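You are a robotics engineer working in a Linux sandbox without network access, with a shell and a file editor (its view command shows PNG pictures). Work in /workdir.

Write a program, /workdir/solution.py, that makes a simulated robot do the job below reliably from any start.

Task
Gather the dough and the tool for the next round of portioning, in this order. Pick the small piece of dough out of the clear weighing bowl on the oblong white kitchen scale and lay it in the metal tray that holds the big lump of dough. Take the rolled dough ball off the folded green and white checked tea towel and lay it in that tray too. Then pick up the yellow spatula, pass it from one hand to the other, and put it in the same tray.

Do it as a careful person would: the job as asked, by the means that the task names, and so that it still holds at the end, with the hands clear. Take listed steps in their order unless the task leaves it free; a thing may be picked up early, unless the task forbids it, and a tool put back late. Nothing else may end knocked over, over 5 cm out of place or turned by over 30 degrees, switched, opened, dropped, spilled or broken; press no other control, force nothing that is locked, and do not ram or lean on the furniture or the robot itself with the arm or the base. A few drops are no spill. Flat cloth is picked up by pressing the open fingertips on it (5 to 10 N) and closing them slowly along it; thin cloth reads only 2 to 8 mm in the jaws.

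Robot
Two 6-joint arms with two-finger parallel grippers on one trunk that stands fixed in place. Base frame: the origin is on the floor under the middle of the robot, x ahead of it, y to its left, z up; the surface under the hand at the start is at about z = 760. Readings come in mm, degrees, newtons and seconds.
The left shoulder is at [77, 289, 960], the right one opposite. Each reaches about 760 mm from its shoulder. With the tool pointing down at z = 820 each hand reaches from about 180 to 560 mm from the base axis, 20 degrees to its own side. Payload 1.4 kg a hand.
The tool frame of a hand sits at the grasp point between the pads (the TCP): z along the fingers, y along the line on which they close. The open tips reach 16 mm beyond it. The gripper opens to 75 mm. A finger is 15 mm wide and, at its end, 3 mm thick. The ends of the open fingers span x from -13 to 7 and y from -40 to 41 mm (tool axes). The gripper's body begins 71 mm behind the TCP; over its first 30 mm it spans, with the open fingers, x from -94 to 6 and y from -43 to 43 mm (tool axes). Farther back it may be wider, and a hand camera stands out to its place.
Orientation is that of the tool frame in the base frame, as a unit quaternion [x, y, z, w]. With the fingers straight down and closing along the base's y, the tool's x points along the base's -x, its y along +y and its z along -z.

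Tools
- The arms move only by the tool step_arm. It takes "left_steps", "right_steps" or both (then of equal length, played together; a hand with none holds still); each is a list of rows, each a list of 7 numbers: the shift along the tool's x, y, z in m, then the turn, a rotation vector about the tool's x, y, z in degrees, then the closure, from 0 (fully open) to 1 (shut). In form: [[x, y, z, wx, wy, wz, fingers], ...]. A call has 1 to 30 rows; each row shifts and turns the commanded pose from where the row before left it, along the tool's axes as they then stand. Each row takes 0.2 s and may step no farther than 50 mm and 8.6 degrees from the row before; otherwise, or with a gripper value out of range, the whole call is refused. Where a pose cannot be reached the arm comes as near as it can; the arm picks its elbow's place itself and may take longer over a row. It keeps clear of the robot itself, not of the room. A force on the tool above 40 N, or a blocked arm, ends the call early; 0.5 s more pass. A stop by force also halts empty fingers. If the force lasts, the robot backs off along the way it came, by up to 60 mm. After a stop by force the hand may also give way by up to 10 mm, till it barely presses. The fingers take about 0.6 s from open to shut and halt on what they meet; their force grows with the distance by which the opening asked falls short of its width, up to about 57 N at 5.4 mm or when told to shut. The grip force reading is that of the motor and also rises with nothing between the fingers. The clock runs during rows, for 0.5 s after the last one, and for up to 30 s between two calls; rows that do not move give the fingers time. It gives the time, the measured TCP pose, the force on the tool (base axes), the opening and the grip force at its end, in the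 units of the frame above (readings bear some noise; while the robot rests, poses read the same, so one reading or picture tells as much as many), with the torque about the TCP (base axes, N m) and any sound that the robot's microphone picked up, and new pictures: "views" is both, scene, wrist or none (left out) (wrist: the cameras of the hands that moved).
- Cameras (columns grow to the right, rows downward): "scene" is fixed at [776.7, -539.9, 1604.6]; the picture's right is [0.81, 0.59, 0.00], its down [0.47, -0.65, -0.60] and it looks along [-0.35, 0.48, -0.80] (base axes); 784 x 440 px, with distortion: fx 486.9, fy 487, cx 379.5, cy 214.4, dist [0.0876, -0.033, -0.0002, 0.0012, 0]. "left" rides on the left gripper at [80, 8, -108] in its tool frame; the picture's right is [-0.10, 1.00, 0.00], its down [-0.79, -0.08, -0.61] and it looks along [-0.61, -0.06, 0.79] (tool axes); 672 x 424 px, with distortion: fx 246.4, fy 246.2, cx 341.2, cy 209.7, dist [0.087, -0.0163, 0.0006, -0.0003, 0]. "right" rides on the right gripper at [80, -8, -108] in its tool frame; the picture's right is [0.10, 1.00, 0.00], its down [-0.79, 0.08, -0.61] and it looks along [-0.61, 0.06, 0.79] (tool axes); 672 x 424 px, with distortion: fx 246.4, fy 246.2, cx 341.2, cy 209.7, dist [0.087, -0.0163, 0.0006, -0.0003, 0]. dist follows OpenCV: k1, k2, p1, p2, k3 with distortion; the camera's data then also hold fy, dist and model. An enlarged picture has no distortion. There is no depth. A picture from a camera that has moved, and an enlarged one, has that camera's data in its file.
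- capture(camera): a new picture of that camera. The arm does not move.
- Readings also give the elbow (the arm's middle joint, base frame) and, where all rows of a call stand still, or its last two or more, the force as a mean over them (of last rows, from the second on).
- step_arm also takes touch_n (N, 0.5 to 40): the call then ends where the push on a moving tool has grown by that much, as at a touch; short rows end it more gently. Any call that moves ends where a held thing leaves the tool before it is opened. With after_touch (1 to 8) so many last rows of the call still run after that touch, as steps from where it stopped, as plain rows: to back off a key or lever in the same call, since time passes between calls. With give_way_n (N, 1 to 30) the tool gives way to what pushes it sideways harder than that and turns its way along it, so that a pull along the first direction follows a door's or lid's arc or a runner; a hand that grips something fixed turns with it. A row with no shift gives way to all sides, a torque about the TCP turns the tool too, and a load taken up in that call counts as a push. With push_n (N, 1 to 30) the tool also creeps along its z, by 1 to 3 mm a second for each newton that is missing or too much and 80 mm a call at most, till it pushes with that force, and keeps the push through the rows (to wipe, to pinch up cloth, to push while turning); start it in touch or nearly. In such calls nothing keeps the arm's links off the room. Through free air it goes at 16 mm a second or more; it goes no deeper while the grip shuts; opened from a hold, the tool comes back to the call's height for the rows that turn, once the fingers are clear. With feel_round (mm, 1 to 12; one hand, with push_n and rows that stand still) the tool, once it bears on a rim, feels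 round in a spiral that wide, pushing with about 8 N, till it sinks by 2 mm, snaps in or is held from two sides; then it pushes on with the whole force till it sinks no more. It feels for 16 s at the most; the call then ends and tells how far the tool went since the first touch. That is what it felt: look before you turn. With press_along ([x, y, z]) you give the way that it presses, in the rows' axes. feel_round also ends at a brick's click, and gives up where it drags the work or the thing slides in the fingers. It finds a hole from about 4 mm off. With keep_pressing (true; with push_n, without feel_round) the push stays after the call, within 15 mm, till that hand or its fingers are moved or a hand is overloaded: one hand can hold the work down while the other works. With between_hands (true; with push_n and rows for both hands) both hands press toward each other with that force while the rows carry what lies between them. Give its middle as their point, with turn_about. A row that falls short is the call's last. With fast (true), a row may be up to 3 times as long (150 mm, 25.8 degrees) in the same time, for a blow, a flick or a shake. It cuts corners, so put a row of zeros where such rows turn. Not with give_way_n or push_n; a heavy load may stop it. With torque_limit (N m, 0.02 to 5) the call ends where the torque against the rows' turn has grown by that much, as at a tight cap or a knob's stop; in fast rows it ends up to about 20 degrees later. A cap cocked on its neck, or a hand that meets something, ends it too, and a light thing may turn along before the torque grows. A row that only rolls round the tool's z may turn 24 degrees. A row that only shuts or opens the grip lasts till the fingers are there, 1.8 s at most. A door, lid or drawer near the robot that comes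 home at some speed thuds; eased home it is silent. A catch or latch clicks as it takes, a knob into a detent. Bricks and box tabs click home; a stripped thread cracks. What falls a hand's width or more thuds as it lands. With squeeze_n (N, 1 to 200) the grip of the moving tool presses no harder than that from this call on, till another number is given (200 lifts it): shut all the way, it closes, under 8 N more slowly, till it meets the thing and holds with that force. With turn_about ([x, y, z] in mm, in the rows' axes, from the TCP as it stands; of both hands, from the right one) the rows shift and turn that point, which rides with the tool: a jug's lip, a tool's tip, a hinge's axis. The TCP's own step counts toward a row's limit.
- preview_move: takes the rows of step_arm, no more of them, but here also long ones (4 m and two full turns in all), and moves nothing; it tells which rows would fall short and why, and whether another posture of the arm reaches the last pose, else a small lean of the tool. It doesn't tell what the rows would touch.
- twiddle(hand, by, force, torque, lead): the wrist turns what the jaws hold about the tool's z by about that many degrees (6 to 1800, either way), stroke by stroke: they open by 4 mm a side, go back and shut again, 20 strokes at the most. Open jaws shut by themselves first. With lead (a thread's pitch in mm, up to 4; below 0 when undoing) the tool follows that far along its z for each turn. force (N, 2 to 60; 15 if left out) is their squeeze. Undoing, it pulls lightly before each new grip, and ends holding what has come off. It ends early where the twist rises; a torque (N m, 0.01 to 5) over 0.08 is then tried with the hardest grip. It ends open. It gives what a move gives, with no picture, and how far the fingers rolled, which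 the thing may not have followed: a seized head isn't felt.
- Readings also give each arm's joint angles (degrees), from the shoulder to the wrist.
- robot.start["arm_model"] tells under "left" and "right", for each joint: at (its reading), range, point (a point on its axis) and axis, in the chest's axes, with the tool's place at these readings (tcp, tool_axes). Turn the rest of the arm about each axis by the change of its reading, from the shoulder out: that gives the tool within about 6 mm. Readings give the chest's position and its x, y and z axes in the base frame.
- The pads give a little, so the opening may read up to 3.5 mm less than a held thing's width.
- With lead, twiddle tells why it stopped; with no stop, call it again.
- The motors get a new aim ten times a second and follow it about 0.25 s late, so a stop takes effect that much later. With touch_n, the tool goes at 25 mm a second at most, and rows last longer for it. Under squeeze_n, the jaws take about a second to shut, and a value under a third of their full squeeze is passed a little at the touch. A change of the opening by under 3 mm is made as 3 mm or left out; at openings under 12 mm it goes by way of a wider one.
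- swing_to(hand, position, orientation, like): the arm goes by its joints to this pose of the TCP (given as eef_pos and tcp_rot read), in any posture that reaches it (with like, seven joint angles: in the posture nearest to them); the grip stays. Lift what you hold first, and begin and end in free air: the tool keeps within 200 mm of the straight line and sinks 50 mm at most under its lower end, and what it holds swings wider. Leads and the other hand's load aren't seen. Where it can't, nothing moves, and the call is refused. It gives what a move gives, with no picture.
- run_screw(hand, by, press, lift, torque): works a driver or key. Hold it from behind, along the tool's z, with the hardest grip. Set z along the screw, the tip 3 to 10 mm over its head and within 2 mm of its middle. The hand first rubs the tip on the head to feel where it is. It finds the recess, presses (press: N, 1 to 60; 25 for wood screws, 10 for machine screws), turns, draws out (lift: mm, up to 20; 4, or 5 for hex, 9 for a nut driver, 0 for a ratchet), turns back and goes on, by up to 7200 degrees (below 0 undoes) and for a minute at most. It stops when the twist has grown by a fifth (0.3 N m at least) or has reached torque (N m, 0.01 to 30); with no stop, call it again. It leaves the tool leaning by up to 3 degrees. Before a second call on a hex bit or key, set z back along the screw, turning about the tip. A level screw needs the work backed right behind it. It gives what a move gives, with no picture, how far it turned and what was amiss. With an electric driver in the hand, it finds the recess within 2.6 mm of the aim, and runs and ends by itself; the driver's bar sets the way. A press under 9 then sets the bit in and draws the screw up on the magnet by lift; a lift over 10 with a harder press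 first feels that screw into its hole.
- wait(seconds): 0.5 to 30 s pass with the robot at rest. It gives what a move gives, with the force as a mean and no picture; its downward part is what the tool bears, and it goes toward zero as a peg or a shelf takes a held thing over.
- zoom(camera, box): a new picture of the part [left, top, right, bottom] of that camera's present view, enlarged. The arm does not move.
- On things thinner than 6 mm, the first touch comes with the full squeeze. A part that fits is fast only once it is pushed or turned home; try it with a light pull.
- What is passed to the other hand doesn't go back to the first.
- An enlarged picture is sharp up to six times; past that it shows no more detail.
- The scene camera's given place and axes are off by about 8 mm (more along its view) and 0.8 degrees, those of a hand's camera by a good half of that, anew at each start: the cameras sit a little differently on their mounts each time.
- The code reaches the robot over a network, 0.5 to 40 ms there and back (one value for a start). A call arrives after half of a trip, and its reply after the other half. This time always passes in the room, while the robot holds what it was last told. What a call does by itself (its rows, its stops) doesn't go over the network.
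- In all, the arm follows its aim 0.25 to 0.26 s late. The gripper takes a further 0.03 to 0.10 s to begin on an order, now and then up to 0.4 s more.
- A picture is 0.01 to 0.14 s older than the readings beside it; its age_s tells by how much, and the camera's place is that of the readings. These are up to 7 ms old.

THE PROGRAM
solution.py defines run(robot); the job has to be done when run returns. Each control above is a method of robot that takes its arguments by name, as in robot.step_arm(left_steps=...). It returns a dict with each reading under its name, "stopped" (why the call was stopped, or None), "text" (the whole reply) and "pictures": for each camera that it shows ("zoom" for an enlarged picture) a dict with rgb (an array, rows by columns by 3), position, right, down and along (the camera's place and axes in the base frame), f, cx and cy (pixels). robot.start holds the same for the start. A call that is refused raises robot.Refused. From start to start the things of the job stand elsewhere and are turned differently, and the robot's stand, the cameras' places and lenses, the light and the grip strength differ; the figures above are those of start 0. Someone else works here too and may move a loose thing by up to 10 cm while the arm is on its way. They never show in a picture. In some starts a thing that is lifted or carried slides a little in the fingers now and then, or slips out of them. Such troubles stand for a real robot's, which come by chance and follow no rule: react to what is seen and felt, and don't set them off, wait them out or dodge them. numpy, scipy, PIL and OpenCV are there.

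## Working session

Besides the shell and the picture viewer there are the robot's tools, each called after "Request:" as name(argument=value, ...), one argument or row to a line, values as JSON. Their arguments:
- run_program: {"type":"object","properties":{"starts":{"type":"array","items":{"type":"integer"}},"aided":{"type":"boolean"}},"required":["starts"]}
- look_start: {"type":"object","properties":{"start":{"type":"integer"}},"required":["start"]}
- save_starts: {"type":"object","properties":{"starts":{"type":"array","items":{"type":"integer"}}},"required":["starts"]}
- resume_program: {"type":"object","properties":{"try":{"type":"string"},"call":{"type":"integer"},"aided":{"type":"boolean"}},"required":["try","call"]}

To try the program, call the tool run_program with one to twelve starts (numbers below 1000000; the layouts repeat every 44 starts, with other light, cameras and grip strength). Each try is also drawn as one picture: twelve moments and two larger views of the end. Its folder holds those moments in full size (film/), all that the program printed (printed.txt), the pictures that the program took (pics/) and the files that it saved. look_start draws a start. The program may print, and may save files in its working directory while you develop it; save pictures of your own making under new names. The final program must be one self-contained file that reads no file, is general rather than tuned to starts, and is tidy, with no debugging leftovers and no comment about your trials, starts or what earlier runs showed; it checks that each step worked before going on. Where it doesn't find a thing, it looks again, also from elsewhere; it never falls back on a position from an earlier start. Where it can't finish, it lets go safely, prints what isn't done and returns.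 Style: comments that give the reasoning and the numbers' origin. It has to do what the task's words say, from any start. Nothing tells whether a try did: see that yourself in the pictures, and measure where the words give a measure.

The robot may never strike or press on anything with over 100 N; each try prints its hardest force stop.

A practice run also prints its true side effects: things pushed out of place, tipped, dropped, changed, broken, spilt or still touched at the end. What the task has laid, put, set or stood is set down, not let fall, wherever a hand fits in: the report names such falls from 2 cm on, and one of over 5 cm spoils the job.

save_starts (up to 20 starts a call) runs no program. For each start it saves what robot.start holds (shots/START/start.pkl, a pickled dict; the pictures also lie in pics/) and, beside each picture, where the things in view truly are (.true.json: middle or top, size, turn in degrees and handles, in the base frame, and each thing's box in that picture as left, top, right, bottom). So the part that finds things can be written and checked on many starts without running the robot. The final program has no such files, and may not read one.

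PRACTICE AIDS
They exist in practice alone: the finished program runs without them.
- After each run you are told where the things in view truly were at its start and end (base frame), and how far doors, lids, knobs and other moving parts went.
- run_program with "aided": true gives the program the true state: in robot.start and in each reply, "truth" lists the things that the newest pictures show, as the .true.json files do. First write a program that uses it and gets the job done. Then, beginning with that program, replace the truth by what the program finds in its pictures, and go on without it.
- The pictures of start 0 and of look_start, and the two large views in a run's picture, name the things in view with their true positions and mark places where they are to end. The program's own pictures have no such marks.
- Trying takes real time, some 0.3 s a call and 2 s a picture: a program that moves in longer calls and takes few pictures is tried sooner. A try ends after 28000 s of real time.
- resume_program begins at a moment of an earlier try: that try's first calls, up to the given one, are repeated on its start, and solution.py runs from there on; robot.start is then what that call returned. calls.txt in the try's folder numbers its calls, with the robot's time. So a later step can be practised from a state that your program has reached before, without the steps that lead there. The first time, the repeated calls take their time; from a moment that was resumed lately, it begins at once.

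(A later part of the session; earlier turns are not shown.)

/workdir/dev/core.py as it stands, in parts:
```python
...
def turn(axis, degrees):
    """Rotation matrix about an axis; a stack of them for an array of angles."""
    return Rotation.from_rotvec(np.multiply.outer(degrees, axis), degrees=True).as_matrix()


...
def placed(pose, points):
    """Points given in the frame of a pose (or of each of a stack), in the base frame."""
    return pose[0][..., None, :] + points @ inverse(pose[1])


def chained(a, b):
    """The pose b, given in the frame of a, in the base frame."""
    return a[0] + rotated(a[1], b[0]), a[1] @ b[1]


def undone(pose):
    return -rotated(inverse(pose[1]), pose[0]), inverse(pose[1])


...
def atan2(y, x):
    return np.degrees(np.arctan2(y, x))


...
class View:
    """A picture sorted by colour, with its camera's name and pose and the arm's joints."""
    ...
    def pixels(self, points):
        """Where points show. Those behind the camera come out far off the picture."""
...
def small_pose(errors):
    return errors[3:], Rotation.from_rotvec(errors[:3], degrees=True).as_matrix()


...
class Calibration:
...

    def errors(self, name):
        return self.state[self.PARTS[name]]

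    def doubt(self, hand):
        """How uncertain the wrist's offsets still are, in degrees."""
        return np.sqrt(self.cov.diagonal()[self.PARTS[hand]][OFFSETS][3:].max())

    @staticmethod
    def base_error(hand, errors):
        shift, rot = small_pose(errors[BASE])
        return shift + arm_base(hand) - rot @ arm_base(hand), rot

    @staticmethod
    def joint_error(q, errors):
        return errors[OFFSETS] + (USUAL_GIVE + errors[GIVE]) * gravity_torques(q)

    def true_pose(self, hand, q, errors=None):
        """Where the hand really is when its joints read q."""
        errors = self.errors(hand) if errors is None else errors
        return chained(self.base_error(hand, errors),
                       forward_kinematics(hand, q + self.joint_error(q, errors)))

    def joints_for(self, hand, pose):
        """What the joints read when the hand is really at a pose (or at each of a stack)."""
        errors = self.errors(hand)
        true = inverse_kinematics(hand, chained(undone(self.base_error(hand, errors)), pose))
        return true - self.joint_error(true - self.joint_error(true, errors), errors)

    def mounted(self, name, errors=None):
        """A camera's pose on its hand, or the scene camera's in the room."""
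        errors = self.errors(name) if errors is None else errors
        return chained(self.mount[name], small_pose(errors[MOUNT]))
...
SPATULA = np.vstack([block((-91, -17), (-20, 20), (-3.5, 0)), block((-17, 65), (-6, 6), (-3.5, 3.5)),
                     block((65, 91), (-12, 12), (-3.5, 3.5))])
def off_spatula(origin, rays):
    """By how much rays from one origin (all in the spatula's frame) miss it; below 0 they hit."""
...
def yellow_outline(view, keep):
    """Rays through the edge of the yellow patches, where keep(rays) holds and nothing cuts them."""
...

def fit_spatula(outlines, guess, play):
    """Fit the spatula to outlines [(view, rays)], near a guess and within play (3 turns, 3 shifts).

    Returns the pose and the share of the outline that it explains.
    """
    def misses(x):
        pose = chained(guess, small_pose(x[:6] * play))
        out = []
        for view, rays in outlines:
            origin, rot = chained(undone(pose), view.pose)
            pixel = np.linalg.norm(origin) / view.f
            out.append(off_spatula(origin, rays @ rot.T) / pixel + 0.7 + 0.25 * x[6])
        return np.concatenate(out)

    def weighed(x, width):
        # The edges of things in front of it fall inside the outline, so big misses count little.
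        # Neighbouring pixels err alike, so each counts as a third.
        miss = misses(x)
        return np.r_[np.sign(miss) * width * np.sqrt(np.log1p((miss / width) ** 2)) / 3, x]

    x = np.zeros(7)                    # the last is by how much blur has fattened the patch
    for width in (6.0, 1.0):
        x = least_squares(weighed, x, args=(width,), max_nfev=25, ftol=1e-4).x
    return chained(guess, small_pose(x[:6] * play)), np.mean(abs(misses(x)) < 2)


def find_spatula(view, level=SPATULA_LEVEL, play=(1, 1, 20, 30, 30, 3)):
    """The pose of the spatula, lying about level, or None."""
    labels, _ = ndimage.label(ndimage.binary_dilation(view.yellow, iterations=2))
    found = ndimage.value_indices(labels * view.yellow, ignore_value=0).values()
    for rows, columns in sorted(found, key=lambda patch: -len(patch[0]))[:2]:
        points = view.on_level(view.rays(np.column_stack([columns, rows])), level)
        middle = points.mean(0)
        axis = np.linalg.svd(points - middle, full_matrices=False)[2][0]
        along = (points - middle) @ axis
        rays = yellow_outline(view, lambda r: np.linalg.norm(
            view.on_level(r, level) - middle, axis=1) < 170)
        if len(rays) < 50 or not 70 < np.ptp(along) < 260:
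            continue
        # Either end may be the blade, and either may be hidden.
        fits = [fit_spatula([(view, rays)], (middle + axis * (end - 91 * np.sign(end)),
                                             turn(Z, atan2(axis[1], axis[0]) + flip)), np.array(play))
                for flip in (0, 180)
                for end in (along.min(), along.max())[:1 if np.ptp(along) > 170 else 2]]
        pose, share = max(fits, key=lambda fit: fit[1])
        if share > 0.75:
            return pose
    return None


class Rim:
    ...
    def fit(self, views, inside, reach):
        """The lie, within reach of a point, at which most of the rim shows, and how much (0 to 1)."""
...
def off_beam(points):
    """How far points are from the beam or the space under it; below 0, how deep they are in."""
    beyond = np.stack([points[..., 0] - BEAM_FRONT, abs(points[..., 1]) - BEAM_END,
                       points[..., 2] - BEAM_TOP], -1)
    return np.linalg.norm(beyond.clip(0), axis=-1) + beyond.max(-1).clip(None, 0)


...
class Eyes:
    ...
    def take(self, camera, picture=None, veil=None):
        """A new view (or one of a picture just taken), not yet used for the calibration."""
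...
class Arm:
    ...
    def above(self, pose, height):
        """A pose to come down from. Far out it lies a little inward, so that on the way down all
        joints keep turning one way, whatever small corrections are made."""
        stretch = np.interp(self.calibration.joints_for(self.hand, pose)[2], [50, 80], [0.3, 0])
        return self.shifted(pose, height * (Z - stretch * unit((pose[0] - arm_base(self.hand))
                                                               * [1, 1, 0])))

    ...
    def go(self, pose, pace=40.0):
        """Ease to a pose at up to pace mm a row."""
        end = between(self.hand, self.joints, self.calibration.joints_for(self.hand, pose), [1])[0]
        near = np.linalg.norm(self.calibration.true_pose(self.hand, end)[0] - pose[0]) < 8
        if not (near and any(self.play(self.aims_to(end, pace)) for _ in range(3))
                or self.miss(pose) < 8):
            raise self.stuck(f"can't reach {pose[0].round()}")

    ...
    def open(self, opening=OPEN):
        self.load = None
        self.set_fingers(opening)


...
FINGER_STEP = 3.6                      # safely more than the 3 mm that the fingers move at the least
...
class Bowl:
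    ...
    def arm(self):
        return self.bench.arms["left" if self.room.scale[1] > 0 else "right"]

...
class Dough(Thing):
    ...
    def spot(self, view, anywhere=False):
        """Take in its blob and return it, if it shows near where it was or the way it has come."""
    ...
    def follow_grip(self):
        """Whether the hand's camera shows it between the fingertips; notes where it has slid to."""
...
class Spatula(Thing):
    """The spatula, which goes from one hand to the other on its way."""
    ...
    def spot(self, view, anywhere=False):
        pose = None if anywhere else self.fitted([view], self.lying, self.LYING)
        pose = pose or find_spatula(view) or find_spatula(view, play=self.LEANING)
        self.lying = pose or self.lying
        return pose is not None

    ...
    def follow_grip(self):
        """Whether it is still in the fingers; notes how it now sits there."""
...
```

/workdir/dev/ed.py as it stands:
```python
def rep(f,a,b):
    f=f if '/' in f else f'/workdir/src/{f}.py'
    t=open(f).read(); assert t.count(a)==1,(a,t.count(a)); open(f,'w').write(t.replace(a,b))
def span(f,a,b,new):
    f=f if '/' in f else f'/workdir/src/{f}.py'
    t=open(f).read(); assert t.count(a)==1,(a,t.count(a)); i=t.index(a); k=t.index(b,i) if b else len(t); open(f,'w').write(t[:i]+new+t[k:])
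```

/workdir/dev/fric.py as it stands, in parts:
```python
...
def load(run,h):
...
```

```bash
cd /workdir; sed -n 1,300p src/i_job.py
```

```text
# ---------------------------------------------------------------- the steps of the job

ATTEMPTS = 8
FINGER_STEP = 3.6                      # safely more than the 3 mm that the fingers move at the least


class Thing:
    """Something to be laid in the work tray. Subclasses say how it is seen, gripped and laid."""

    def __init__(self, bench, name):
        self.bench, self.room, self.name = bench, bench.room, name
        self.arm = None                # the arm that last gripped it
        self.lost = False              # whether it has to be looked for

    @property
    def held(self):
        return self.arm is not None and self.arm.load is not None

    @property
    def done(self):
        return self.arm is not None and not self.held and not self.lost and self.in_tray()

    def deliver(self):
        """Do the step, and after a mishap take it up again from wherever the thing now is."""
        for attempt in range(ATTEMPTS):
            try:
                if attempt:
                    self.bench.withdraw()
                if self.held:
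                    self.check_grip()
                else:
                    self.pick_up()
                self.lay_down()
                if self.done:
                    return
                print(f"{self.name}: it doesn't lie in the tray")
            except Trouble as trouble:
                print(f"{self.name}: {trouble}")
        if self.held:
            self.put_aside()
        if not self.done:              # it may have slipped into a part of the tray out of reach
            raise Trouble(f"{self.name} didn't get into the tray in {ATTEMPTS} attempts")

    def check_grip(self):
        if not self.follow_grip():
            self.note_release()
            self.arm.load, self.lost = None, True
            raise Trouble(f"it isn't in the {self.arm.hand} hand any more")

    def find(self):
        """Look where it was, and then from elsewhere."""
        self.lost = True
        for view in self.bench.look_round(self.place):
            if self.spot(view, anywhere=True):
                self.lost = False
                return
        raise Trouble("it is nowhere to be seen")

    def veil(self):
        """Points round it, if it has to be seen through the bowl."""
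        return None

    def approach(self, arm, aim, opening):
        """Come to 28 mm over the pose aim(), the nearest from which the fingers hide nothing.

        Each look on the way down makes the aim better, and the bowl's rim spoils some.
        """
        first = self.place
        self.bench.move(arm, arm.above(aim(), 110))
        arm.open(opening)
        for height in (65, 28, 28):
            self.spot(self.bench.eyes.take(arm.hand, veil=self.veil()))
            if np.linalg.norm(self.place - first) > 20:
                raise Trouble("it has been moved")
            if arm.miss(arm.above(aim(), height)) > 6:
                arm.go(arm.above(aim(), height), pace=12)

    def place_in(self, tray):
        """The hand's pose for laying it down in a tray."""
        cost, pose = self.plan_place(tray)
        if cost > 25:
            raise Trouble("there is no free place for it within reach")
        return pose

    def put_in_tray(self):
        """Carry it over the tray, see that the tray is still there, and lay it down."""
        bench, arm = self.bench, self.arm
        for _ in range(3):
            bench.move(arm, arm.above(self.place_in(bench.tray), 40))
            if not bench.tray_has_moved([bench.eyes.look("scene")]):
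                break
        self.check_grip()
        self.set_down(self.place_in(bench.tray))

    def put_aside(self):
        """On giving up: lay it on a tray's worth of bare table in front of the robot."""
        pose = self.place_in(Tray(np.array([300.0, 150 * SIDE[self.arm.hand], 0]), []))
        self.bench.move(self.arm, self.arm.above(pose, 40))
        self.set_down(pose)

    def set_down(self, pose):
        """Lower it, open just enough, and draw the fingers out along themselves before they rise."""
        arm = self.arm
        arm.settle(pose, within=3)
        self.note_release()
        arm.open(self.RELEASE)
        arm.go(backed(arm.pose, 25), pace=10)
        arm.go(arm.shifted(arm.pose, 45 * Z), pace=20)
        arm.open()


class Bowl:
    """The weighing bowl. It is slid nearer if the piece is out of reach, and back afterwards."""

    def __init__(self, bench, lie):
        self.bench, self.room = bench, bench.room
        self.touched = False           # till then, wherever it stands is its place
        self.note(lie)

    @property
    def arm(self):
        return self.bench.arms["left" if self.room.scale[1] > 0 else "right"]

    def note(self, lie):
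        self.room.bowl = lie
        self.room.scale = self.room.scale if self.touched else lie
        self.room.redraw()

    def holds(self, point):
        return point[2] > SCALE + 5 and BOWL.share(*own_plane(self.room.bowl, point)) < 0.9

    def is_at(self, lie, shift=12, angle=15):
        off = self.room.bowl - lie
        return np.hypot(*off[:2]) < shift and abs(off[2]) < angle

    def inspect(self):
        """Find its rim again, if need be with a hand: from high up, lest small errors distort it."""
        bench, guess = self.bench, self.room.bowl
        lie, score = BOWL.follow([bench.overview()], guess, 100)
        if score < 0.35:
            view = bench.look_at(self.arm, np.r_[guess[:2], BOWL.level], 110, 290)
            lie, score = BOWL.follow([view], guess, 100)
        if score > 0.35:
            self.note(lie)

    def watch(self):
        """The hand's pose in the frame of the bowl, which the pinch has turned a little."""
        lie, score = BOWL.follow([self.bench.eyes.look("scene")], self.room.bowl, 30)
        if score > 0.3 and self.is_at(lie, 35, 20):
            self.note(lie)
        return chained(undone(level_pose(self.room.bowl, 0)), self.arm.pose)

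    def stroke(self, goal):
        """Pinch the wall and slide it toward a lie. 25 N are plenty for its 2 N of friction."""
        arm = self.arm
        grip, rise, way = plan_stroke(arm, self.room, goal)
        pose = chained(level_pose(self.room.bowl, 0), grip)
        self.bench.move(arm, chained(pose, rise))
        arm.open(RIM_OPENING)
        try:
            arm.settle(pose, within=4)
            if arm.set_fingers(0, squeeze_n=25) < 1.5:         # the wall reads 3 mm or more
                return
            for lies in (way, way[-1:]):
                grip = self.watch()
                for lie in lies:
                    pose = chained(level_pose(lie, 0), grip)
                    if arm.spare(pose) < -3:
                        return
                    arm.go(pose, pace=10)
                    self.room.bowl = lie
        finally:
            arm.open(RIM_OPENING)
            arm.go(arm.shifted(chained(arm.pose, rise)), pace=15)
            self.room.redraw()

    def slide(self, goal):
        self.touched = True
        for _ in range(5):
            self.stroke(goal)
            self.inspect()
            if self.is_at(goal):
                return
        raise Trouble("the bowl doesn't follow the hand")

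    def put_back(self):
        if self.touched:
            self.inspect()
            if not self.is_at(self.room.scale, 20, 18):
                self.slide(self.room.scale)


class Dough(Thing):
    """A piece or a ball of dough."""
    RELEASE = DOUGH_RELEASE

    def __init__(self, bench, name, place, bowl):
        super().__init__(bench, name)
        self.place, self.bowl, self.mark = place, bowl, None
        self.origin = place            # where it was last picked up
        self.radius, self.focus = 13.0, np.zeros(3)
        self.rivals = []               # other dough that it must not be mistaken for
        self.keep_free = None          # points of the tray that are kept for something else
        self.held_at, self.dented_to = None, OPEN      # where it sits in the tool, and how wide

    def spot(self, view, anywhere=False):
        """Take in its blob and return it, if it shows near where it was or the way it has come."""
        way = np.linspace(self.place, self.origin, 20 if anywhere else 1)
        found = [(np.linalg.norm(middle - way, axis=1).min(), blob, middle)
                 for blob, middle in self.bench.loose_dough(view)
                 if all(blob.miss(rival.place) > 15 for rival in self.rivals)]
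        distance, blob, middle = min(found, key=lambda f: f[0], default=(np.inf, None, None))
        if distance > (300 if anywhere else 130):
            return None
        if view.camera != "scene" and self.shows_whole(blob):
            self.pin(blob, middle[2])
        elif self.mark is None or blob.miss(self.place) > 20:          # good for a rough place
            self.place = middle
        return blob

    def pin(self, blob, level):
        """Place it as a landmark, so that its place and the hand's errors improve together."""
        calibration, view = self.bench.calibration, blob.view
        if self.mark is not None and blob not in view.paired.values():
            calibration.sight(view, {self.mark: blob})
        if blob not in view.paired.values():
            self.unmark()
            calibration.sight(view, {calibration.add_mark(blob, level, 2.5): blob})
        self.mark = next(mark for mark, spot in view.paired.items() if spot is blob)
        self.place = calibration.marks[self.mark].copy()

    def veil(self):
        return self.place + block(*[(-23, 23)] * 3) if self.bowl.holds(self.place) else None

    def shows_whole(self, blob):
        """Whether nothing cuts a blob of it, as far as is known; a grip spoils its round shape."""
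        away = self.place - blob.view.pose[0]
        across = np.linalg.norm(np.cross(self.focus, unit(away)))
        size = np.sqrt(self.radius * np.hypot(self.radius, across)) / np.linalg.norm(away)
        whole = blob.whole if self.arm is None else not blob.cut
        return whole and (self.mark is None or 0.86 < blob.radius / size < 1.16)

    def unmark(self):
        if self.mark is not None:
            self.bench.calibration.forget(self.mark)
        self.mark = None

    def best_plan(self):
        """The cost of the whole step with the better arm, that arm, its grip and its opening."""
        plans = []
        for arm in self.bench.arms.values():
            cost, pose, opening = plan_dough_grip(arm, self.room, self.place, self.radius, self.focus)
            cost += plan_dough_place(arm, self.room, self.bench.tray, PAD, self.keep_free)[0]
            plans.append((cost, arm, pose, opening))
        return min(plans, key=lambda plan: plan[0])

    def inspect(self):
        """Look at it for its place and shape, from high enough to see over the bowl's rim."""
        arm, blobs = self.best_plan()[1], []
        self.unmark()
        for height in (250, 290, 200):
            view = self.bench.look_at(arm, self.place, 70, height, self.veil())
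            blobs += filter(None, [self.spot(view)])
            if self.mark is not None:
                break
        if not blobs:
            self.lost = True
            raise Trouble("it doesn't show where it was")
        if self.mark is None:          # something always seems to cut it, so the biggest must do
            blobs.sort(key=lambda blob: blob.size(self.place[2]))
            self.pin(blobs[-1], self.place[2])
        self.radius, self.focus = blobs[-1].spheroid(self.place[2])

    def bring_near(self):
        """Slide the bowl, if that makes the grip clearly easier."""
        arm, before, shape = self.bowl.arm, self.room.bowl, (self.place, self.radius, self.focus)
        direct = plan_dough_grip(arm, self.room, *shape)[0]
        if direct > 4.5 and (plan := plan_bowl_turn(arm, self.room, *shape))[0] + 2 < direct:
            self.unmark()
            self.bowl.slide(plan[1])
            self.place = placed(motion_between(before, self.room.bowl), self.place[None])[0]
            self.inspect()

    def chord(self, direction):
        """Its thickness through the middle."""
        along = (direction @ self.focus) ** 2 / (self.radius ** 2 + self.focus @ self.focus)
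        return 2 * self.radius / np.sqrt(1 - along)

    def pick_up(self):
        if self.lost:
            self.find()
        if self.bowl.holds(self.place):
            self.bowl.inspect()
        self.inspect()
        if self.bowl.holds(self.place):
            self.bring_near()
            self.bowl.touched = True
        cost, arm, pose, opening = self.best_plan()
```

```bash
cd /workdir; sed -n 300,560p src/i_job.py; cat dev/ed.py; cat dev/build.py
```

```text
        cost, arm, pose, opening = self.best_plan()
        if cost > 30:
            raise Trouble("no hand can get at it")
        offset = pose[0] - self.place
        self.approach(arm, lambda: (self.place + offset, pose[1]), opening)
        arm.settle(arm.shifted((self.place + offset, pose[1])))
        arm.free_tips()
        self.held_at = (self.place - arm.pose[0]) @ arm.pose[1] * [1, 0, 1]
        self.unmark()
        self.close_on(arm, self.chord(pose[1][:, 1]))
        self.origin, self.arm, arm.load = self.place, arm, self.held_at + block(*[(-14, 14)] * 3)
        seen, gripped_at = self.follow_grip(), self.held_at        # the beam may be in the way
        arm.go(arm.above(arm.pose, 45), pace=10)
        self.check_grip()
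        if seen and np.linalg.norm(self.held_at - gripped_at) > 3:     # it would slide on, and fall
            self.pinch(arm, self.dented_to - FINGER_STEP)

    def close_on(self, arm, chord):
        """Close the fingers to a width: told to shut, even with 1 N, they would flatten it.

        They come in steps, as a quick move dents it deeper than they end up. They aim for a dent
        of 4.5 mm, allowing for a piece held askew to turn and get narrower, and past an old dent.
        """
        last = min(1.5 * self.radius + 0.25 * chord - 4.5, self.dented_to - FINGER_STEP)
        for width in np.arange(max(last, 13) + FINGER_STEP, chord + 4, 4.5)[::-1]:
            arm.set_fingers(width, squeeze_n=200)
        self.pinch(arm, max(last, 13))

    def pinch(self, arm, width):
        """Go to a width, and on until the fingers press. With the least squeeze they don't overshoot."""
        for target in np.arange(width, 9, -FINGER_STEP):
            self.dented_to = min(arm.set_fingers(target, squeeze_n=1), target)
            if arm.presses():
                break

    def follow_grip(self):
        """Whether the hand's camera shows it between the fingertips; notes where it has slid to."""
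        self.place = placed(self.arm.pose, self.held_at[None])[0]
        view = self.bench.eyes.take(self.arm.hand, veil=self.veil())
        view.pose = self.bench.calibration.mounted(self.arm.hand)
        # Only a disc little larger than itself is looked at, since other dough may lie behind it.
        across = unit(np.cross(Y, self.held_at - view.pose[0]))
        disc = np.vstack([np.outer(CIRCLE[:, 0], radius * across) + radius * CIRCLE * Y
                          for radius in 17 * np.sqrt(np.linspace(0.05, 0.95, 10))])
        for _ in range(2):
            dough = view.sample(view.dough, self.held_at + disc)
            if dough.mean() > 0.3:
                self.held_at = self.held_at + dough @ disc / dough.sum() * [1, 0, 1]
        return view.sample(view.dough, self.held_at + 5 * CIRCLE).mean() > 0.6

    def note_release(self):
        self.place = placed(self.arm.pose, self.held_at[None])[0]
        self.place[2] = self.room.level(self.place) + DOUGH_MIDDLE

    def plan_place(self, tray):
        return plan_dough_place(self.arm, self.room, tray, self.held_at, self.keep_free)

    def lay_down(self):
        self.put_in_tray()
        if not self.spot(self.bench.eyes.look(self.arm.hand)):
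            self.find()
        tray = self.bench.tray
        tray.filled |= self.in_tray() & (np.linalg.norm(tray.cells() - self.place, axis=1) < 17)
        self.room.redraw()

    def in_tray(self):
        return self.bench.tray.holds(self.place)


class Spatula(Thing):
    """The spatula, which goes from one hand to the other on its way."""
    SQUEEZE = 35.0                     # it is hard, and must not swing when held off its middle
    RELEASE = 24.0
    WIDTHS = (6, 16)                   # the handle's 11.6 mm, less the pads' give
    # The doubt in its pose when it lies, when it may lean on something, and when it is held.
    LYING, LEANING, HELD = (1, 1, 10, 15, 15, 2.5), (8, 8, 20, 30, 30, 12), (4, 8, 4, 7, 5, 6)

    def __init__(self, bench, pose):
        super().__init__(bench, "the spatula")
        self.lying, self.grip, self.passed = pose, None, False

    @property
    def pose(self):
        return chained(self.arm.pose, undone(self.grip)) if self.held else self.lying

    @property
    def place(self):
        return self.pose[0]

    def fitted(self, views, guess, play):
        """Its pose near a guess, or None if the views don't bear that out."""
        outlines = []
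        for view in views:
            origin, rot = chained(undone(guess), view.pose)
            outlines.append((view, yellow_outline(view, lambda r: off_spatula(origin, r @ rot.T) < 30)))
        if sum(len(rays) for _, rays in outlines) < 60:
            return None
        pose, share = fit_spatula(outlines, guess, np.array(play))
        return pose if share > 0.7 else None

    def spot(self, view, anywhere=False):
        pose = None if anywhere else self.fitted([view], self.lying, self.LYING)
        pose = pose or find_spatula(view) or find_spatula(view, play=self.LEANING)
        self.lying = pose or self.lying
        return pose is not None

    def givings(self, givers):
        """The ways of taking it up, as (cost, arm, the other arm, grip); by the blade is better."""
        return [(cost + 0.025 * along, arm, self.bench.other(arm), grip)
                for arm in givers for along in (BY_BLADE, BY_RING) for yaw in (0, 180)
                for cost, grip in [plan_spatula_grip(arm, self.room, self.lying, along, yaw)]]

    def best_plan(self):
        """The arm that is to take it up, and its grip. Once passed, it stays with the taker."""
        beds = spatula_beds(self.room, self.bench.tray)
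        if not self.passed:
            return plan_pass(self.room, beds, self.givings(self.bench.arms.values()))[:2]
        cost, grip = min([(cost + plan_spatula_place(arm, self.room, beds, grip)[0], grip)
                          for cost, arm, _, grip in self.givings([self.arm]) if grip],
                         key=lambda plan: plan[0], default=(np.inf, None))
        if cost > 30:
            raise Trouble(f"it is out of the {self.arm.hand} hand's reach")
        return self.arm, grip

    def bed(self):
        """The points of the tray that it will need, if things stay as they are."""
        beds = spatula_beds(self.room, self.bench.tray)
        giver, _, taking, _ = plan_pass(self.room, beds, self.givings(self.bench.arms.values()))
        pose = plan_spatula_place(self.bench.other(giver), self.room, beds, taking)[1]
        return placed(chained(pose, undone(taking)), SPATULA)

    def hold(self, arm, grip):
        self.arm, self.grip, arm.load = arm, grip, placed(undone(grip), SPATULA)

    def clamps(self, arm):
        """Shut the fingers, or keep them shut, and tell whether they stop on the handle."""
        return self.WIDTHS[0] < arm.set_fingers(0, squeeze_n=self.SQUEEZE) < self.WIDTHS[1]

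    def follow_grip(self):
        """Whether it is still in the fingers; notes how it now sits there."""
        if not self.clamps(self.arm):
            return False
        pose = self.fitted([self.bench.eyes.take(self.arm.hand)], self.pose, self.HELD)
        if pose is not None:
            self.hold(self.arm, chained(undone(pose), self.arm.pose))
        return True

    def note_release(self):
        self.lying = chained(self.arm.pose, undone(self.grip))

    def draw_out(self, arms):
        """Press on what sticks out from under the beam, and drag it toward the most open table."""
        cost, press, arm = min(((*plan_spatula_press(arm, self.room, self.lying), arm)
                                for arm in arms), key=lambda plan: plan[0])
        if cost > 12:
            raise Trouble("it lies too far under the beam")
        self.approach(arm, lambda: chained(self.lying, press), 0)
        pose = chained(self.lying, press)
        # 4 mm too deep press with about 10 N, and the soft arm then trails by 30 mm of the way.
        way = 90 * CIRCLE[self.room.space(pose[0] + 90 * CIRCLE).argmax()]
        arm.go(arm.shifted(pose, -4 * Z), pace=8)
        arm.go(arm.shifted(pose, way - 4 * Z), pace=8)
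        arm.go(arm.shifted(arm.pose, 40 * Z), pace=8)

    def pick_up(self):
        self.find()
        arms = [self.arm] if self.passed else self.bench.arms.values()
        for _ in range(3):
            if (off_beam(placed(self.lying, SPATULA)).min() < 20
                    and min(giving[0] for giving in self.givings(arms)) > 8):
                self.draw_out(arms)
                self.find()
        arm, grip = self.best_plan()
        self.approach(arm, lambda: chained(self.lying, grip), HANDLE_OPENING)
        # The tips are aimed 2 mm into the table, which the soft arm turns into a light touch.
        arm.go(chained(self.lying, (grip[0] - 2 * Z, grip[1])), pace=6)
        if not self.clamps(arm):
            raise Trouble(f"the {arm.hand} fingers missed the handle")
        self.hold(arm, grip)
        # An end that lies under the beam has 20 mm of headroom, so it is drawn out low.
        points = placed(self.lying, SPATULA)
        under = BEAM_FRONT + 12 - points[abs(points[:, 1]) < BEAM_END + 12, 0].min(initial=1e3)
        if under > 0:
            arm.go(arm.shifted(arm.pose, 8 * Z), pace=8)
            arm.go(arm.shifted(arm.pose, under * X), pace=10)
        arm.go(arm.shifted(arm.pose, 35 * Z), pace=10)
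        self.check_grip()

    def hand_over(self):
        bench, giver, taker = self.bench, self.arm, self.bench.other(self.arm)
        _, _, taking, meeting = plan_pass(self.room, spatula_beds(self.room, bench.tray),
                                          [(0.0, giver, taker, self.grip)])
        bench.move(giver, chained(meeting, self.grip))
        self.check_grip()
        taker.open(HANDLE_OPENING)
        travel(taker, self.room, chained(self.pose, backed(taking, STANDOFF)))
        # Only the taker's own camera tells where the handle is from that hand's point of view.
        pose = self.pose
        for distance in (28, 16):
            pose = self.fitted([bench.eyes.take(taker.hand)], pose, self.HELD)
            if pose is None:
                raise Trouble(f"the {taker.hand} hand doesn't see it")
            taker.settle(chained(pose, backed(taking, distance)), within=3)
        taker.settle(chained(pose, taking))
        if not self.clamps(taker):
            raise Trouble(f"the {taker.hand} fingers missed the handle")
        giver.open(HANDLE_OPENING)
        self.hold(taker, chained(undone(pose), taker.pose))
        self.passed = True
        giver.go(backed(giver.pose, STANDOFF), pace=15)
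        bench.park(giver)
        self.check_grip()

    def plan_place(self, tray):
        return plan_spatula_place(self.arm, self.room, spatula_beds(self.room, tray), self.grip)

    def lay_down(self):
        if not self.passed:
            self.hand_over()
        self.put_in_tray()
        self.find()

    def in_tray(self):
        return self.passed and self.bench.tray.holds(placed(self.lying, SPATULA)).all()


def find_things(bench):
    """The bowl, and the piece, the ball and the spatula, from a survey of the table."""
    bench.survey()
    lie, place = bench.search("the bowl with the piece of dough", bench.find_bowl)
    bowl = Bowl(bench, lie)
    piece = Dough(bench, "the piece of dough", place, bowl)
    ball = Dough(bench, "the dough ball", bench.search("the ball", bench.find_ball), bowl)
    spatula = Spatula(bench, bench.search("the spatula", lambda views: next(
        filter(None, map(find_spatula, views)), None)))
    piece.rivals, ball.rivals = [ball], [piece]
    piece.keep_free = ball.keep_free = spatula.bed()
    return bowl, (piece, ball, spatula)


def run(robot):
    bench, bowl, things = Bench(robot), None, ()
    try:
        bowl, things = find_things(bench)
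        for thing in things:
            thing.deliver()
    except (Trouble, robot.Refused) as trouble:
        left = ", ".join(thing.name for thing in things if not thing.done) or "everything"
        print(f"Stopped: {trouble}. Still to be put in the tray: {left}.")
    for step in [bench.withdraw] + ([bowl.put_back, bench.withdraw] if bowl else []):
        try:
            step()
        except (Trouble, robot.Refused) as trouble:
            print(f"Not tidied up: {trouble}.")
def rep(f,a,b):
    f=f if '/' in f else f'/workdir/src/{f}.py'
    t=open(f).read(); assert t.count(a)==1,(a,t.count(a)); open(f,'w').write(t.replace(a,b))
def span(f,a,b,new):
    f=f if '/' in f else f'/workdir/src/{f}.py'
    t=open(f).read(); assert t.count(a)==1,(a,t.count(a)); i=t.index(a); k=t.index(b,i) if b else len(t); open(f,'w').write(t[:i]+new+t[k:])
import glob,sys
txt=''.join(open(f).read() for f in sorted(glob.glob('/workdir/src/*.py')))
open('/workdir/dev/core.py','w').write(txt)
if len(sys.argv)>1:
    open('/workdir/solution.py','w').write(txt+(open('/workdir/dev/wrap.py').read() if sys.argv[1]=='dev' else ''))
```

```bash
cd /workdir/dev; cp -r ../src ../src_bak6; cat > /tmp/e.py <<'EOF'
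from ed import *
rep('i_job','''        seen, gripped_at = self.follow_grip(), self.held_at        # the beam may be in the way
        arm.go(arm.above(arm.pose, 45), pace=10)
''','''        # Beside the beam, the camera may only see it again once it is level with the beam's top.
        seen, gripped_at = self.follow_grip(), self.held_at
        arm.go(arm.above(arm.pose, 75 if off_beam(self.place) < 50 else 45), pace=10)
''')
rep('i_job','''        They come in steps, as a quick move dents it deeper than they end up. They aim for a dent
        of 4.5 mm, allowing for a piece held askew to turn and get narrower, and past an old dent.
        """
        last = min(1.5 * self.radius + 0.25 * chord - 4.5, self.dented_to - FINGER_STEP)''','''        They come in steps, as a quick move dents it deeper than they end up. They aim for a dent
        of 4.5 mm, plus 1.5 by which blur fattens it in pictures, and past any old dent. A piece
        held askew turns and gets narrower.
        """
        last = min(1.5 * self.radius + 0.25 * chord - 6, self.dented_to - FINGER_STEP)''')
EOF
PYTHONPATH=. python /tmp/e.py; cd ..; python dev/build.py; cat dev/t_fit.py; ls /tmp/fit_*
```

```text
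import sys; sys.path.insert(0,'/workdir/dev')
from replay import *
np.set_printoptions(precision=1,suppress=True,linewidth=190)
run=sys.argv[1]; ns=[int(x) for x in sys.argv[2:]]; N=[0]
def hook(n,rec,G):
    N[0]=n
    if 'B' in G and not G.get('_w'):
        G['_w']=1; S=G['Spatula']; s0=S.fitted
        def fitted(s,views,guess,play):
            n=N[0]+1
            if n in ns:
                v=views[0]; v.spots=[]; v.paired={}
                pickle.dump((v.__dict__,guess,play),open(f'/tmp/fit_{run}_{n}.pkl','wb'))
            return s0(s,views,guess,play)
        S.fitted=fitted
G,rec=replay(run,hook,max(ns)+1)
/tmp/fit_048_start210_188.pkl
/tmp/fit_048_start210_203.pkl
/tmp/fit_048_start210_206.pkl
```

```bash
cd /workdir/dev; cat > /tmp/t1.py <<'EOF'
import sys,pickle; sys.path.insert(0,'/workdir/dev')
from core import *
import core
np.set_printoptions(precision=1,suppress=True,linewidth=190)
ims=[]
for n in (188,203,206):
    d,guess,play=pickle.load(open(f'/tmp/fit_048_start210_{n}.pkl','rb'))
    v=View.__new__(View); v.__dict__.update(d)
    origin, rot = chained(undone(guess), v.pose)
    rays=yellow_outline(v, lambda r: off_spatula(origin, r @ rot.T) < 30)
    pose,share=fit_spatula([(v,rays)],guess,np.array(play))
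    e=chained(undone(guess),pose)
    print(n,len(rays),share,e[0],Rotation.from_matrix(e[1]).as_rotvec(degrees=True))
    img=cv2.cvtColor((v.grey.clip(0,1)*255).astype('u1'),cv2.COLOR_GRAY2BGR)
    img[v.yellow]=(0,160,160); img[v.hidden]=img[v.hidden]//2+np.array([60,0,0],'u1')
    for p in v.pixels(placed(guess,SPATULA)): cv2.circle(img,tuple(p.astype(int)),1,(0,0,255),-1)
    for p in v.pixels(placed(pose,SPATULA)): cv2.circle(img,tuple(p.astype(int)),1,(0,255,0),-1)
    ims.append(img)
    # multi-start
    for ax in range(3):
        for s in (-1,1):
            g=chained(guess,(s*8*np.eye(3)[ax],np.eye(3)))
            pose,share=fit_spatula([(v,rays)],g,np.array(play))
            e=chained(undone(guess),pose)
            print('   ',ax,s,round(share,2),e[0],Rotation.from_matrix(e[1]).as_rotvec(degrees=True))
cv2.imwrite('m2.png',np.vstack([np.hstack(ims[:2]),np.hstack([ims[2],0*ims[2]])]))
EOF
python /tmp/t1.py
```

```text
188 221 0.5746606334841629 [ 9.4  2.5 -4.5] [ 1.6 -0.2 -6.5]
    0 -1 0.56 [ 7.5  2.6 -4.7] [ 1.9 -2.6 -6.7]
    0 1 0.38 [11.1  4.3  0.1] [ 0.4  3.6 -3.5]
    1 -1 0.97 [11.2 -7.  -1.3] [-1.6  4.5  0.8]
    1 1 0.62 [ 9.2  3.6 -5.3] [ 1.5 -1.1 -7.4]
    2 -1 0.58 [ 9.2  2.6 -9.3] [ 1.9 -4.2 -6.6]
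    2 1 0.97 [10.3 -6.9 -0.3] [-1.6  4.2  0.7]
203 212 0.9669811320754716 [ 8.8 -5.2 -1.1] [-2.6  4.6  0.1]
    0 -1 0.96 [ 8.  -5.2 -0.3] [-2.7  4.4  0.1]
    0 1 0.96 [ 9.7 -5.2 -1.8] [-2.5  4.9  0.1]
    1 -1 0.97 [ 8.9 -5.3 -1.1] [-2.6  4.7  0.1]
    1 1 0.95 [ 8.8 -5.1 -1.1] [-2.6  4.6  0. ]
    2 -1 0.96 [ 9.9 -5.2 -2.1] [-2.4  5.   0. ]
    2 1 0.96 [ 7.7 -5.2 -0. ] [-2.7  4.3  0.1]
206 247 0.9878542510121457 [ 0.8  1.3 -1.2] [-2.   0.3 -0.6]
    0 -1 0.99 [ 0.2  1.4 -0.7] [-2.   0.1 -0.5]
    0 1 0.72 [12.3  1.4 -6.2] [-2.5  0.6 -1. ]
    1 -1 0.99 [ 0.9  1.3 -1.2] [-2.   0.3 -0.5]
    1 1 0.99 [ 0.8  1.4 -1.2] [-2.   0.3 -0.6]
    2 -1 0.98 [ 1.5  1.3 -1.7] [-2.   0.5 -0.6]
    2 1 0.99 [ 0.2  1.4 -0.7] [-2.   0.1 -0.5]
```

View /workdir/dev/m2.png

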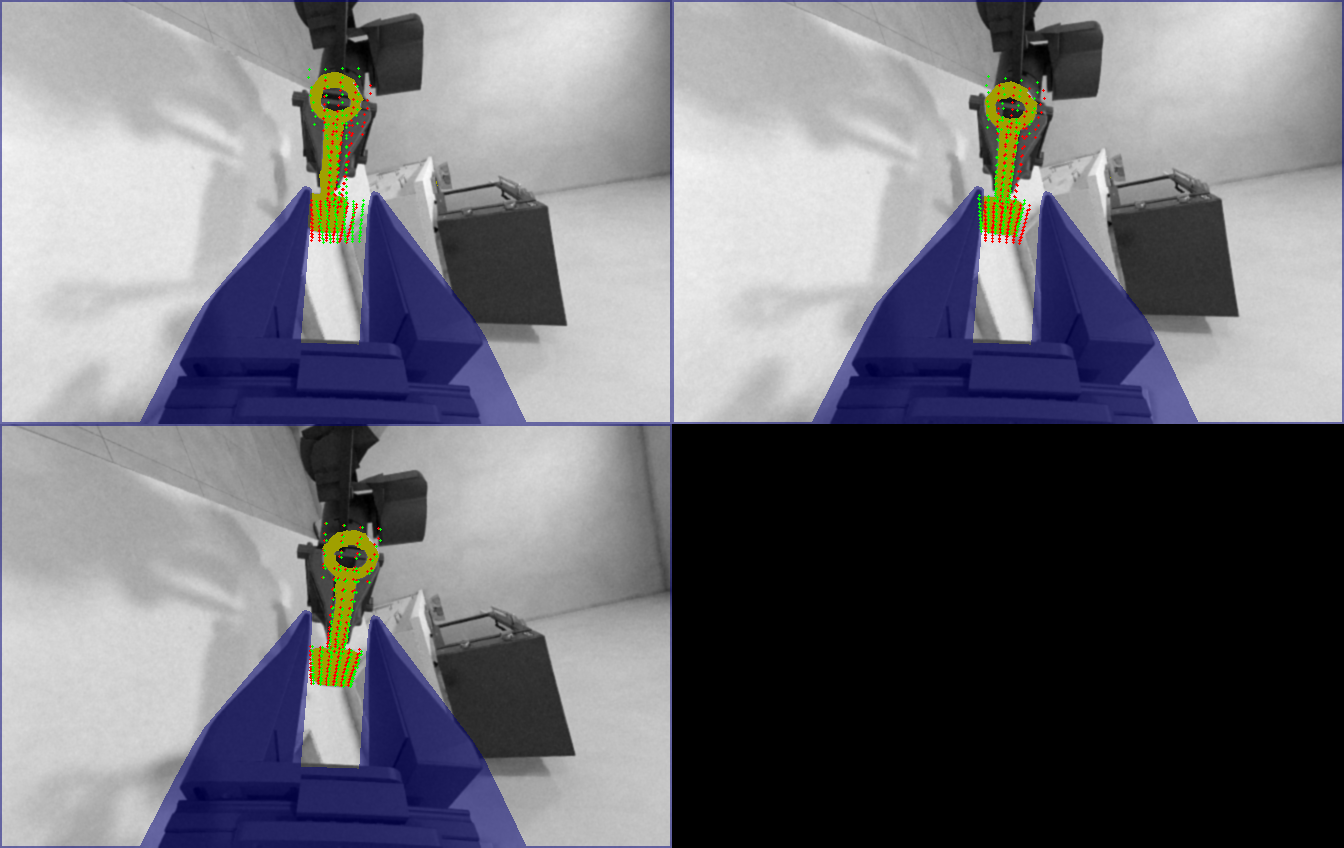

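```bash
cd /workdir/dev; cat > /tmp/e.py <<'EOF'
from ed import *
rep('d_find','''def fit_spatula(outlines, guess, play):
    """Fit the spatula to outlines [(view, rays)], near a guess and within play (3 turns, 3 shifts).

    Returns the pose and the share of the outline that it explains.
    """
    def misses(x):
        pose = chained(guess, small_pose(x[:6] * play))
        out = []
        for view, rays in outlines:
            origin, rot = chained(undone(pose), view.pose)
            pixel = np.linalg.norm(origin) / view.f
            out.append(off_spatula(origin, rays @ rot.T) / pixel + 0.7 + 0.25 * x[6])
        return np.concatenate(out)
''','''def fit_spatula(view, rays, guess, play, nudge=0 * X):
    """Fit the spatula to an outline, near a guess and within play (3 turns, 3 shifts).

    The search begins a nudge away from the guess. Returns the pose and the share of the outline
    that it explains.
    """
    def misses(x):
        origin, rot = chained(undone(chained(guess, small_pose(x[:6] * play))), view.pose)
        pixel = np.linalg.norm(origin) / view.f
        return off_spatula(origin, rays @ rot.T) / pixel + 0.7 + 0.25 * x[6]
''')
rep('d_find','''    x = np.zeros(7)                    # the last is by how much blur has fattened the patch
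''','''    x = np.r_[0 * X, nudge / play[3:], 0]      # the last is by how much blur has fattened it
''')
rep('d_find','''        fits = [fit_spatula([(view, rays)], (middle + axis * (end - 91 * np.sign(end)),
                                             turn(Z, atan2(axis[1], axis[0]) + flip)), np.array(play))
                for flip in (0, 180)
                for end in (along.min(), along.max())[:1 if np.ptp(along) > 170 else 2]]
        pose, share = max(fits, key=lambda fit: fit[1])
''','''        guesses = [(middle + axis * (end - 91 * np.sign(end)),
                    turn(Z, atan2(axis[1], axis[0]) + flip)) for flip in (0, 180)
                   for end in (along.min(), along.max())[:1 if np.ptp(along) > 170 else 2]]
        pose, share = max((fit_spatula(view, rays, guess, play) for guess in guesses),
                          key=lambda fit: fit[1])
''')
span('i_job','''    def fitted(self, views, guess, play):''','''    def spot(self, view, anywhere=False):
        pose = None''','''    @staticmethod
    def fitted(view, guess, play):
        """Its pose near a guess, or None if the view doesn't bear that out."""
        origin, rot = chained(undone(guess), view.pose)
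        rays = yellow_outline(view, lambda r: off_spatula(origin, r @ rot.T) < 30)
        if len(rays) < 60:
            return None
        # If the guess is off by half the handle's width, the fit may cling to the wrong edge.
        fits = []
        for nudge in (0 * X, 8 * Y, -8 * Y, 8 * X, -8 * X):
            fits.append(fit_spatula(view, rays, guess, play, nudge))
            if fits[-1][1] > 0.9:
                break
        pose, share = max(fits, key=lambda fit: fit[1])
        return pose if share > 0.7 else None

''')
rep('i_job','self.fitted([view], self.lying, self.LYING)','self.fitted(view, self.lying, self.LYING)')
rep('i_job','self.fitted([self.bench.eyes.take(self.arm.hand)], self.pose, self.HELD)','self.fitted(self.bench.eyes.take(self.arm.hand), self.pose, self.HELD)')
rep('i_job','self.fitted([bench.eyes.take(taker.hand)], pose, self.HELD)','self.fitted(bench.eyes.take(taker.hand), pose, self.HELD)')
EOF
PYTHONPATH=. python /tmp/e.py; cd ..; python dev/build.py; cat dev/wrap.py; cat > /tmp/t1.py <<'EOF'
import sys,pickle; sys.path.insert(0,'/workdir/dev')
from core import *
np.set_printoptions(precision=1,suppress=True,linewidth=190)
for n in (188,203,206):
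    d,guess,play=pickle.load(open(f'/tmp/fit_048_start210_{n}.pkl','rb'))
    v=View.__new__(View); v.__dict__.update(d)
    pose=Spatula.fitted(v,guess,play)
    e=chained(undone(guess),pose)
    print(n,e[0],Rotation.from_matrix(e[1]).as_rotvec(degrees=True))
EOF
python /tmp/t1.py
```

```text
# ======== development only: logging and recording ========
import pickle as _pk, time as _tm, traceback as _tb, functools as _ft
np.set_printoptions(precision=1, suppress=True, linewidth=200)
_LOG = open("log.txt", "w")
_N = [0]
_TRUTH = {}
_REC = []
def _log(*a):
    print(f"[{_N[0]}]", *a, file=_LOG, flush=True)
def _note(r):
    for t in r.get("truth") or []:
        if "centre" not in t: continue
        c = np.array(t["centre"], float); n = t["name"]
        if n in ("dough piece", "dough ball"):
            _TRUTH.setdefault("dough", {})[tuple(c.round())] = _N[0]
        else:
            _TRUTH[n] = t
class _Robot:
    def __init__(s, robot):
        s._r, s.start, s.Refused = robot, robot.start, robot.Refused
        _note(robot.start); _REC.append(("start", {}, robot.start))
    def __getattr__(s, name):
        f = getattr(s._r, name)
        def call(**k):
            r = f(**k); _N[0] += 1; _note(r); _REC.append((name, k, r))
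            if name == "step_arm":
                h = "left" if "left_steps" in k else "right"
                _log("   step", h[0], len(k[h + "_steps"]), "rows ->", np.array(r[h + "_eef_pos"]), "F", np.array(r[h + "_force"]), "w", r[h + "_gripper_width"], "gf", r[h + "_grasp_force"],
                     r["stopped"] or "", *[f"{q}: {v}" for q, v in r.items() if "reach" in q or "sound" in q or "short" in q or "heard" in q])
            elif name == "capture":
                _log("   capture", k["camera"])
            return r
        return call
def _near(p):
    d = _TRUTH.get("dough")
    if not d: return ""
    last = max(d.values()); c = np.array([k for k, v in d.items() if v == last])
    return "err %s" % (p - c[np.linalg.norm(c - p, axis=1).argmin()])
def _sp(pose):
    t = _TRUTH.get("spatula")
    s = "%s yaw %.1f x.z %.2f y.z %.2f" % (pose[0], atan2(-pose[1][1, 0], -pose[1][0, 0]), pose[1][2, 0], pose[1][2, 1])
    return s + (" err %s true yaw %s" % (pose[0] - t["centre"], t.get("yaw")) if t else "")
def _wrap(owner, name, after):
    f = getattr(owner, name) if not isinstance(owner, dict) else owner[name]
    @_ft.wraps(f)
    def g(*a, **k):
        t = _tm.process_time(); r = f(*a, **k)
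        try: _log(name, after(r, *a, **k), "(%.1fs)" % (_tm.process_time() - t))
        except Exception as e: _log(name, "log error", repr(e))
        return r
    if isinstance(owner, dict): owner[name] = g
    else: setattr(owner, name, g)
def _desc(arm, pose):
    return "" if pose is None else "%s %s tilt %.0f q %s" % (arm.hand, pose[0], 90 - steepness(pose[1][:, 2]), arm.calibration.joints_for(arm.hand, pose).round())
_G = globals()
_wrap(Eyes, "learn", lambda r, s, v: (v.camera, len(v.spots), len(v.paired), len(s.calibration.marks), [round(float(s.calibration.doubt(h)), 2) for h in SIDE]))
_wrap(Eyes, "look", lambda v, s, c, *a: (c, len(v.spots), len(v.paired)))
def _bowl():
    return [(t["name"], t["centre"], t.get("yaw")) for n, t in _TRUTH.items() if n != "dough" and "bowl" in n and "weigh" in n]
_wrap(Rim, "fit", lambda r, s, v, i, reach: "%s %s reach %s -> %s %.2f %s" % ("tray" if s is TRAY else "bowl", v[0].camera, reach, r[0], r[1], _bowl() if s is BOWL else ""))
_wrap(_G, "plan_stroke", lambda r, arm, room, goal: "%s from %s to %s goal %s" % (_desc(arm, chained(level_pose(room.bowl, 0), r[0])), room.bowl, r[2][-1], goal))
_wrap(_G, "plan_bowl_turn", lambda r, *a: "%.1f %s" % r)
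_wrap(Dough, "spot", lambda r, s, v, **k: "%s %s %s mark %s used %s %s %s" % (s.name, v.camera, bool(r), s.mark, s.mark in v.paired, s.place, _near(s.place)) + (" size %.1f slim %.2f" % (v.paired[s.mark].size(s.place[2]), v.paired[s.mark].slimness) if s.mark in v.paired else ""))
_wrap(Spatula, "spot", lambda r, s, v, **k: "%s %s %s" % (v.camera, r, _sp(s.lying)))
_wrap(Spatula, "fitted", lambda r, s, v, g, p: "%s " % v[0].camera + ("None" if r is None else "%s change %s %s" % (_sp(r), chained(undone(g), r)[0], Rotation.from_matrix(g[1].T @ r[1]).as_rotvec(degrees=True))))
_wrap(Arm, "settle", lambda r, s, p, **k: "%s miss %s rot %s" % (s.hand, s.pose[0] - p[0], Rotation.from_matrix(s.pose[1] @ p[1].T).as_rotvec(degrees=True)))
_wrap(Arm, "go", lambda r, s, p, *a, **k: "      miss %s" % (s.pose[0] - p[0]))
_wrap(Dough, "follow_grip", lambda r, s: "%s %s %s" % (r, s.held_at, _near(placed(s.arm.pose, s.held_at[None])[0])))
_wrap(Spatula, "follow_grip", lambda r, s: "%s grip %s %s" % (r, s.grip[0], s.grip[1][:, 2] * 57))
_wrap(_G, "travel", lambda r, arm, room, goal: "%s miss %s" % (_desc(arm, goal), arm.pose[0] - goal[0]))
_wrap(_G, "plan_dough_grip", lambda r, arm, room, m, ra, ax, mo=None: "%.1f (moved)" % r[0] if mo else "%.1f %s radius %.1f focus %s" % (r[0], _desc(arm, r[1]), ra, ax) + (" crowd %.1f open %.0f" % (room.crowding(arm, r[1], r[2]), r[2]) if r[1] else ""))
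_wrap(_G, "plan_dough_place", lambda r, arm, room, t, h, k: "%.1f %s held %s" % (r[0], _desc(arm, r[1]), h))
_wrap(_G, "plan_pass", lambda r, *a: "%s give %s take %s meet %s" % (r[0].hand, r[1][0], r[2][0], r[3][0]))
_wrap(Thing, "deliver", lambda r, s: s.name + " done")
_wrap(Arm, "presses", lambda r, s: "%s %s" % (r, s.opening))
_wrap(Bench, "withdraw", lambda r, s: "")
_run = run
def run(robot):
    try:
        _run(_Robot(robot))
    except Exception:
        print(_tb.format_exc()[-900:]); _log(_tb.format_exc())
    _log("cpu", _tm.process_time())
    _pk.dump(_REC, open("rec.pkl", "wb"))
188 [11.2 -6.9 -1.2] [-1.6  4.5  0.7]
203 [ 8.8 -5.2 -1.1] [-2.6  4.6  0.1]
206 [ 0.8  1.3 -1.2] [-2.   0.3 -0.6]
```

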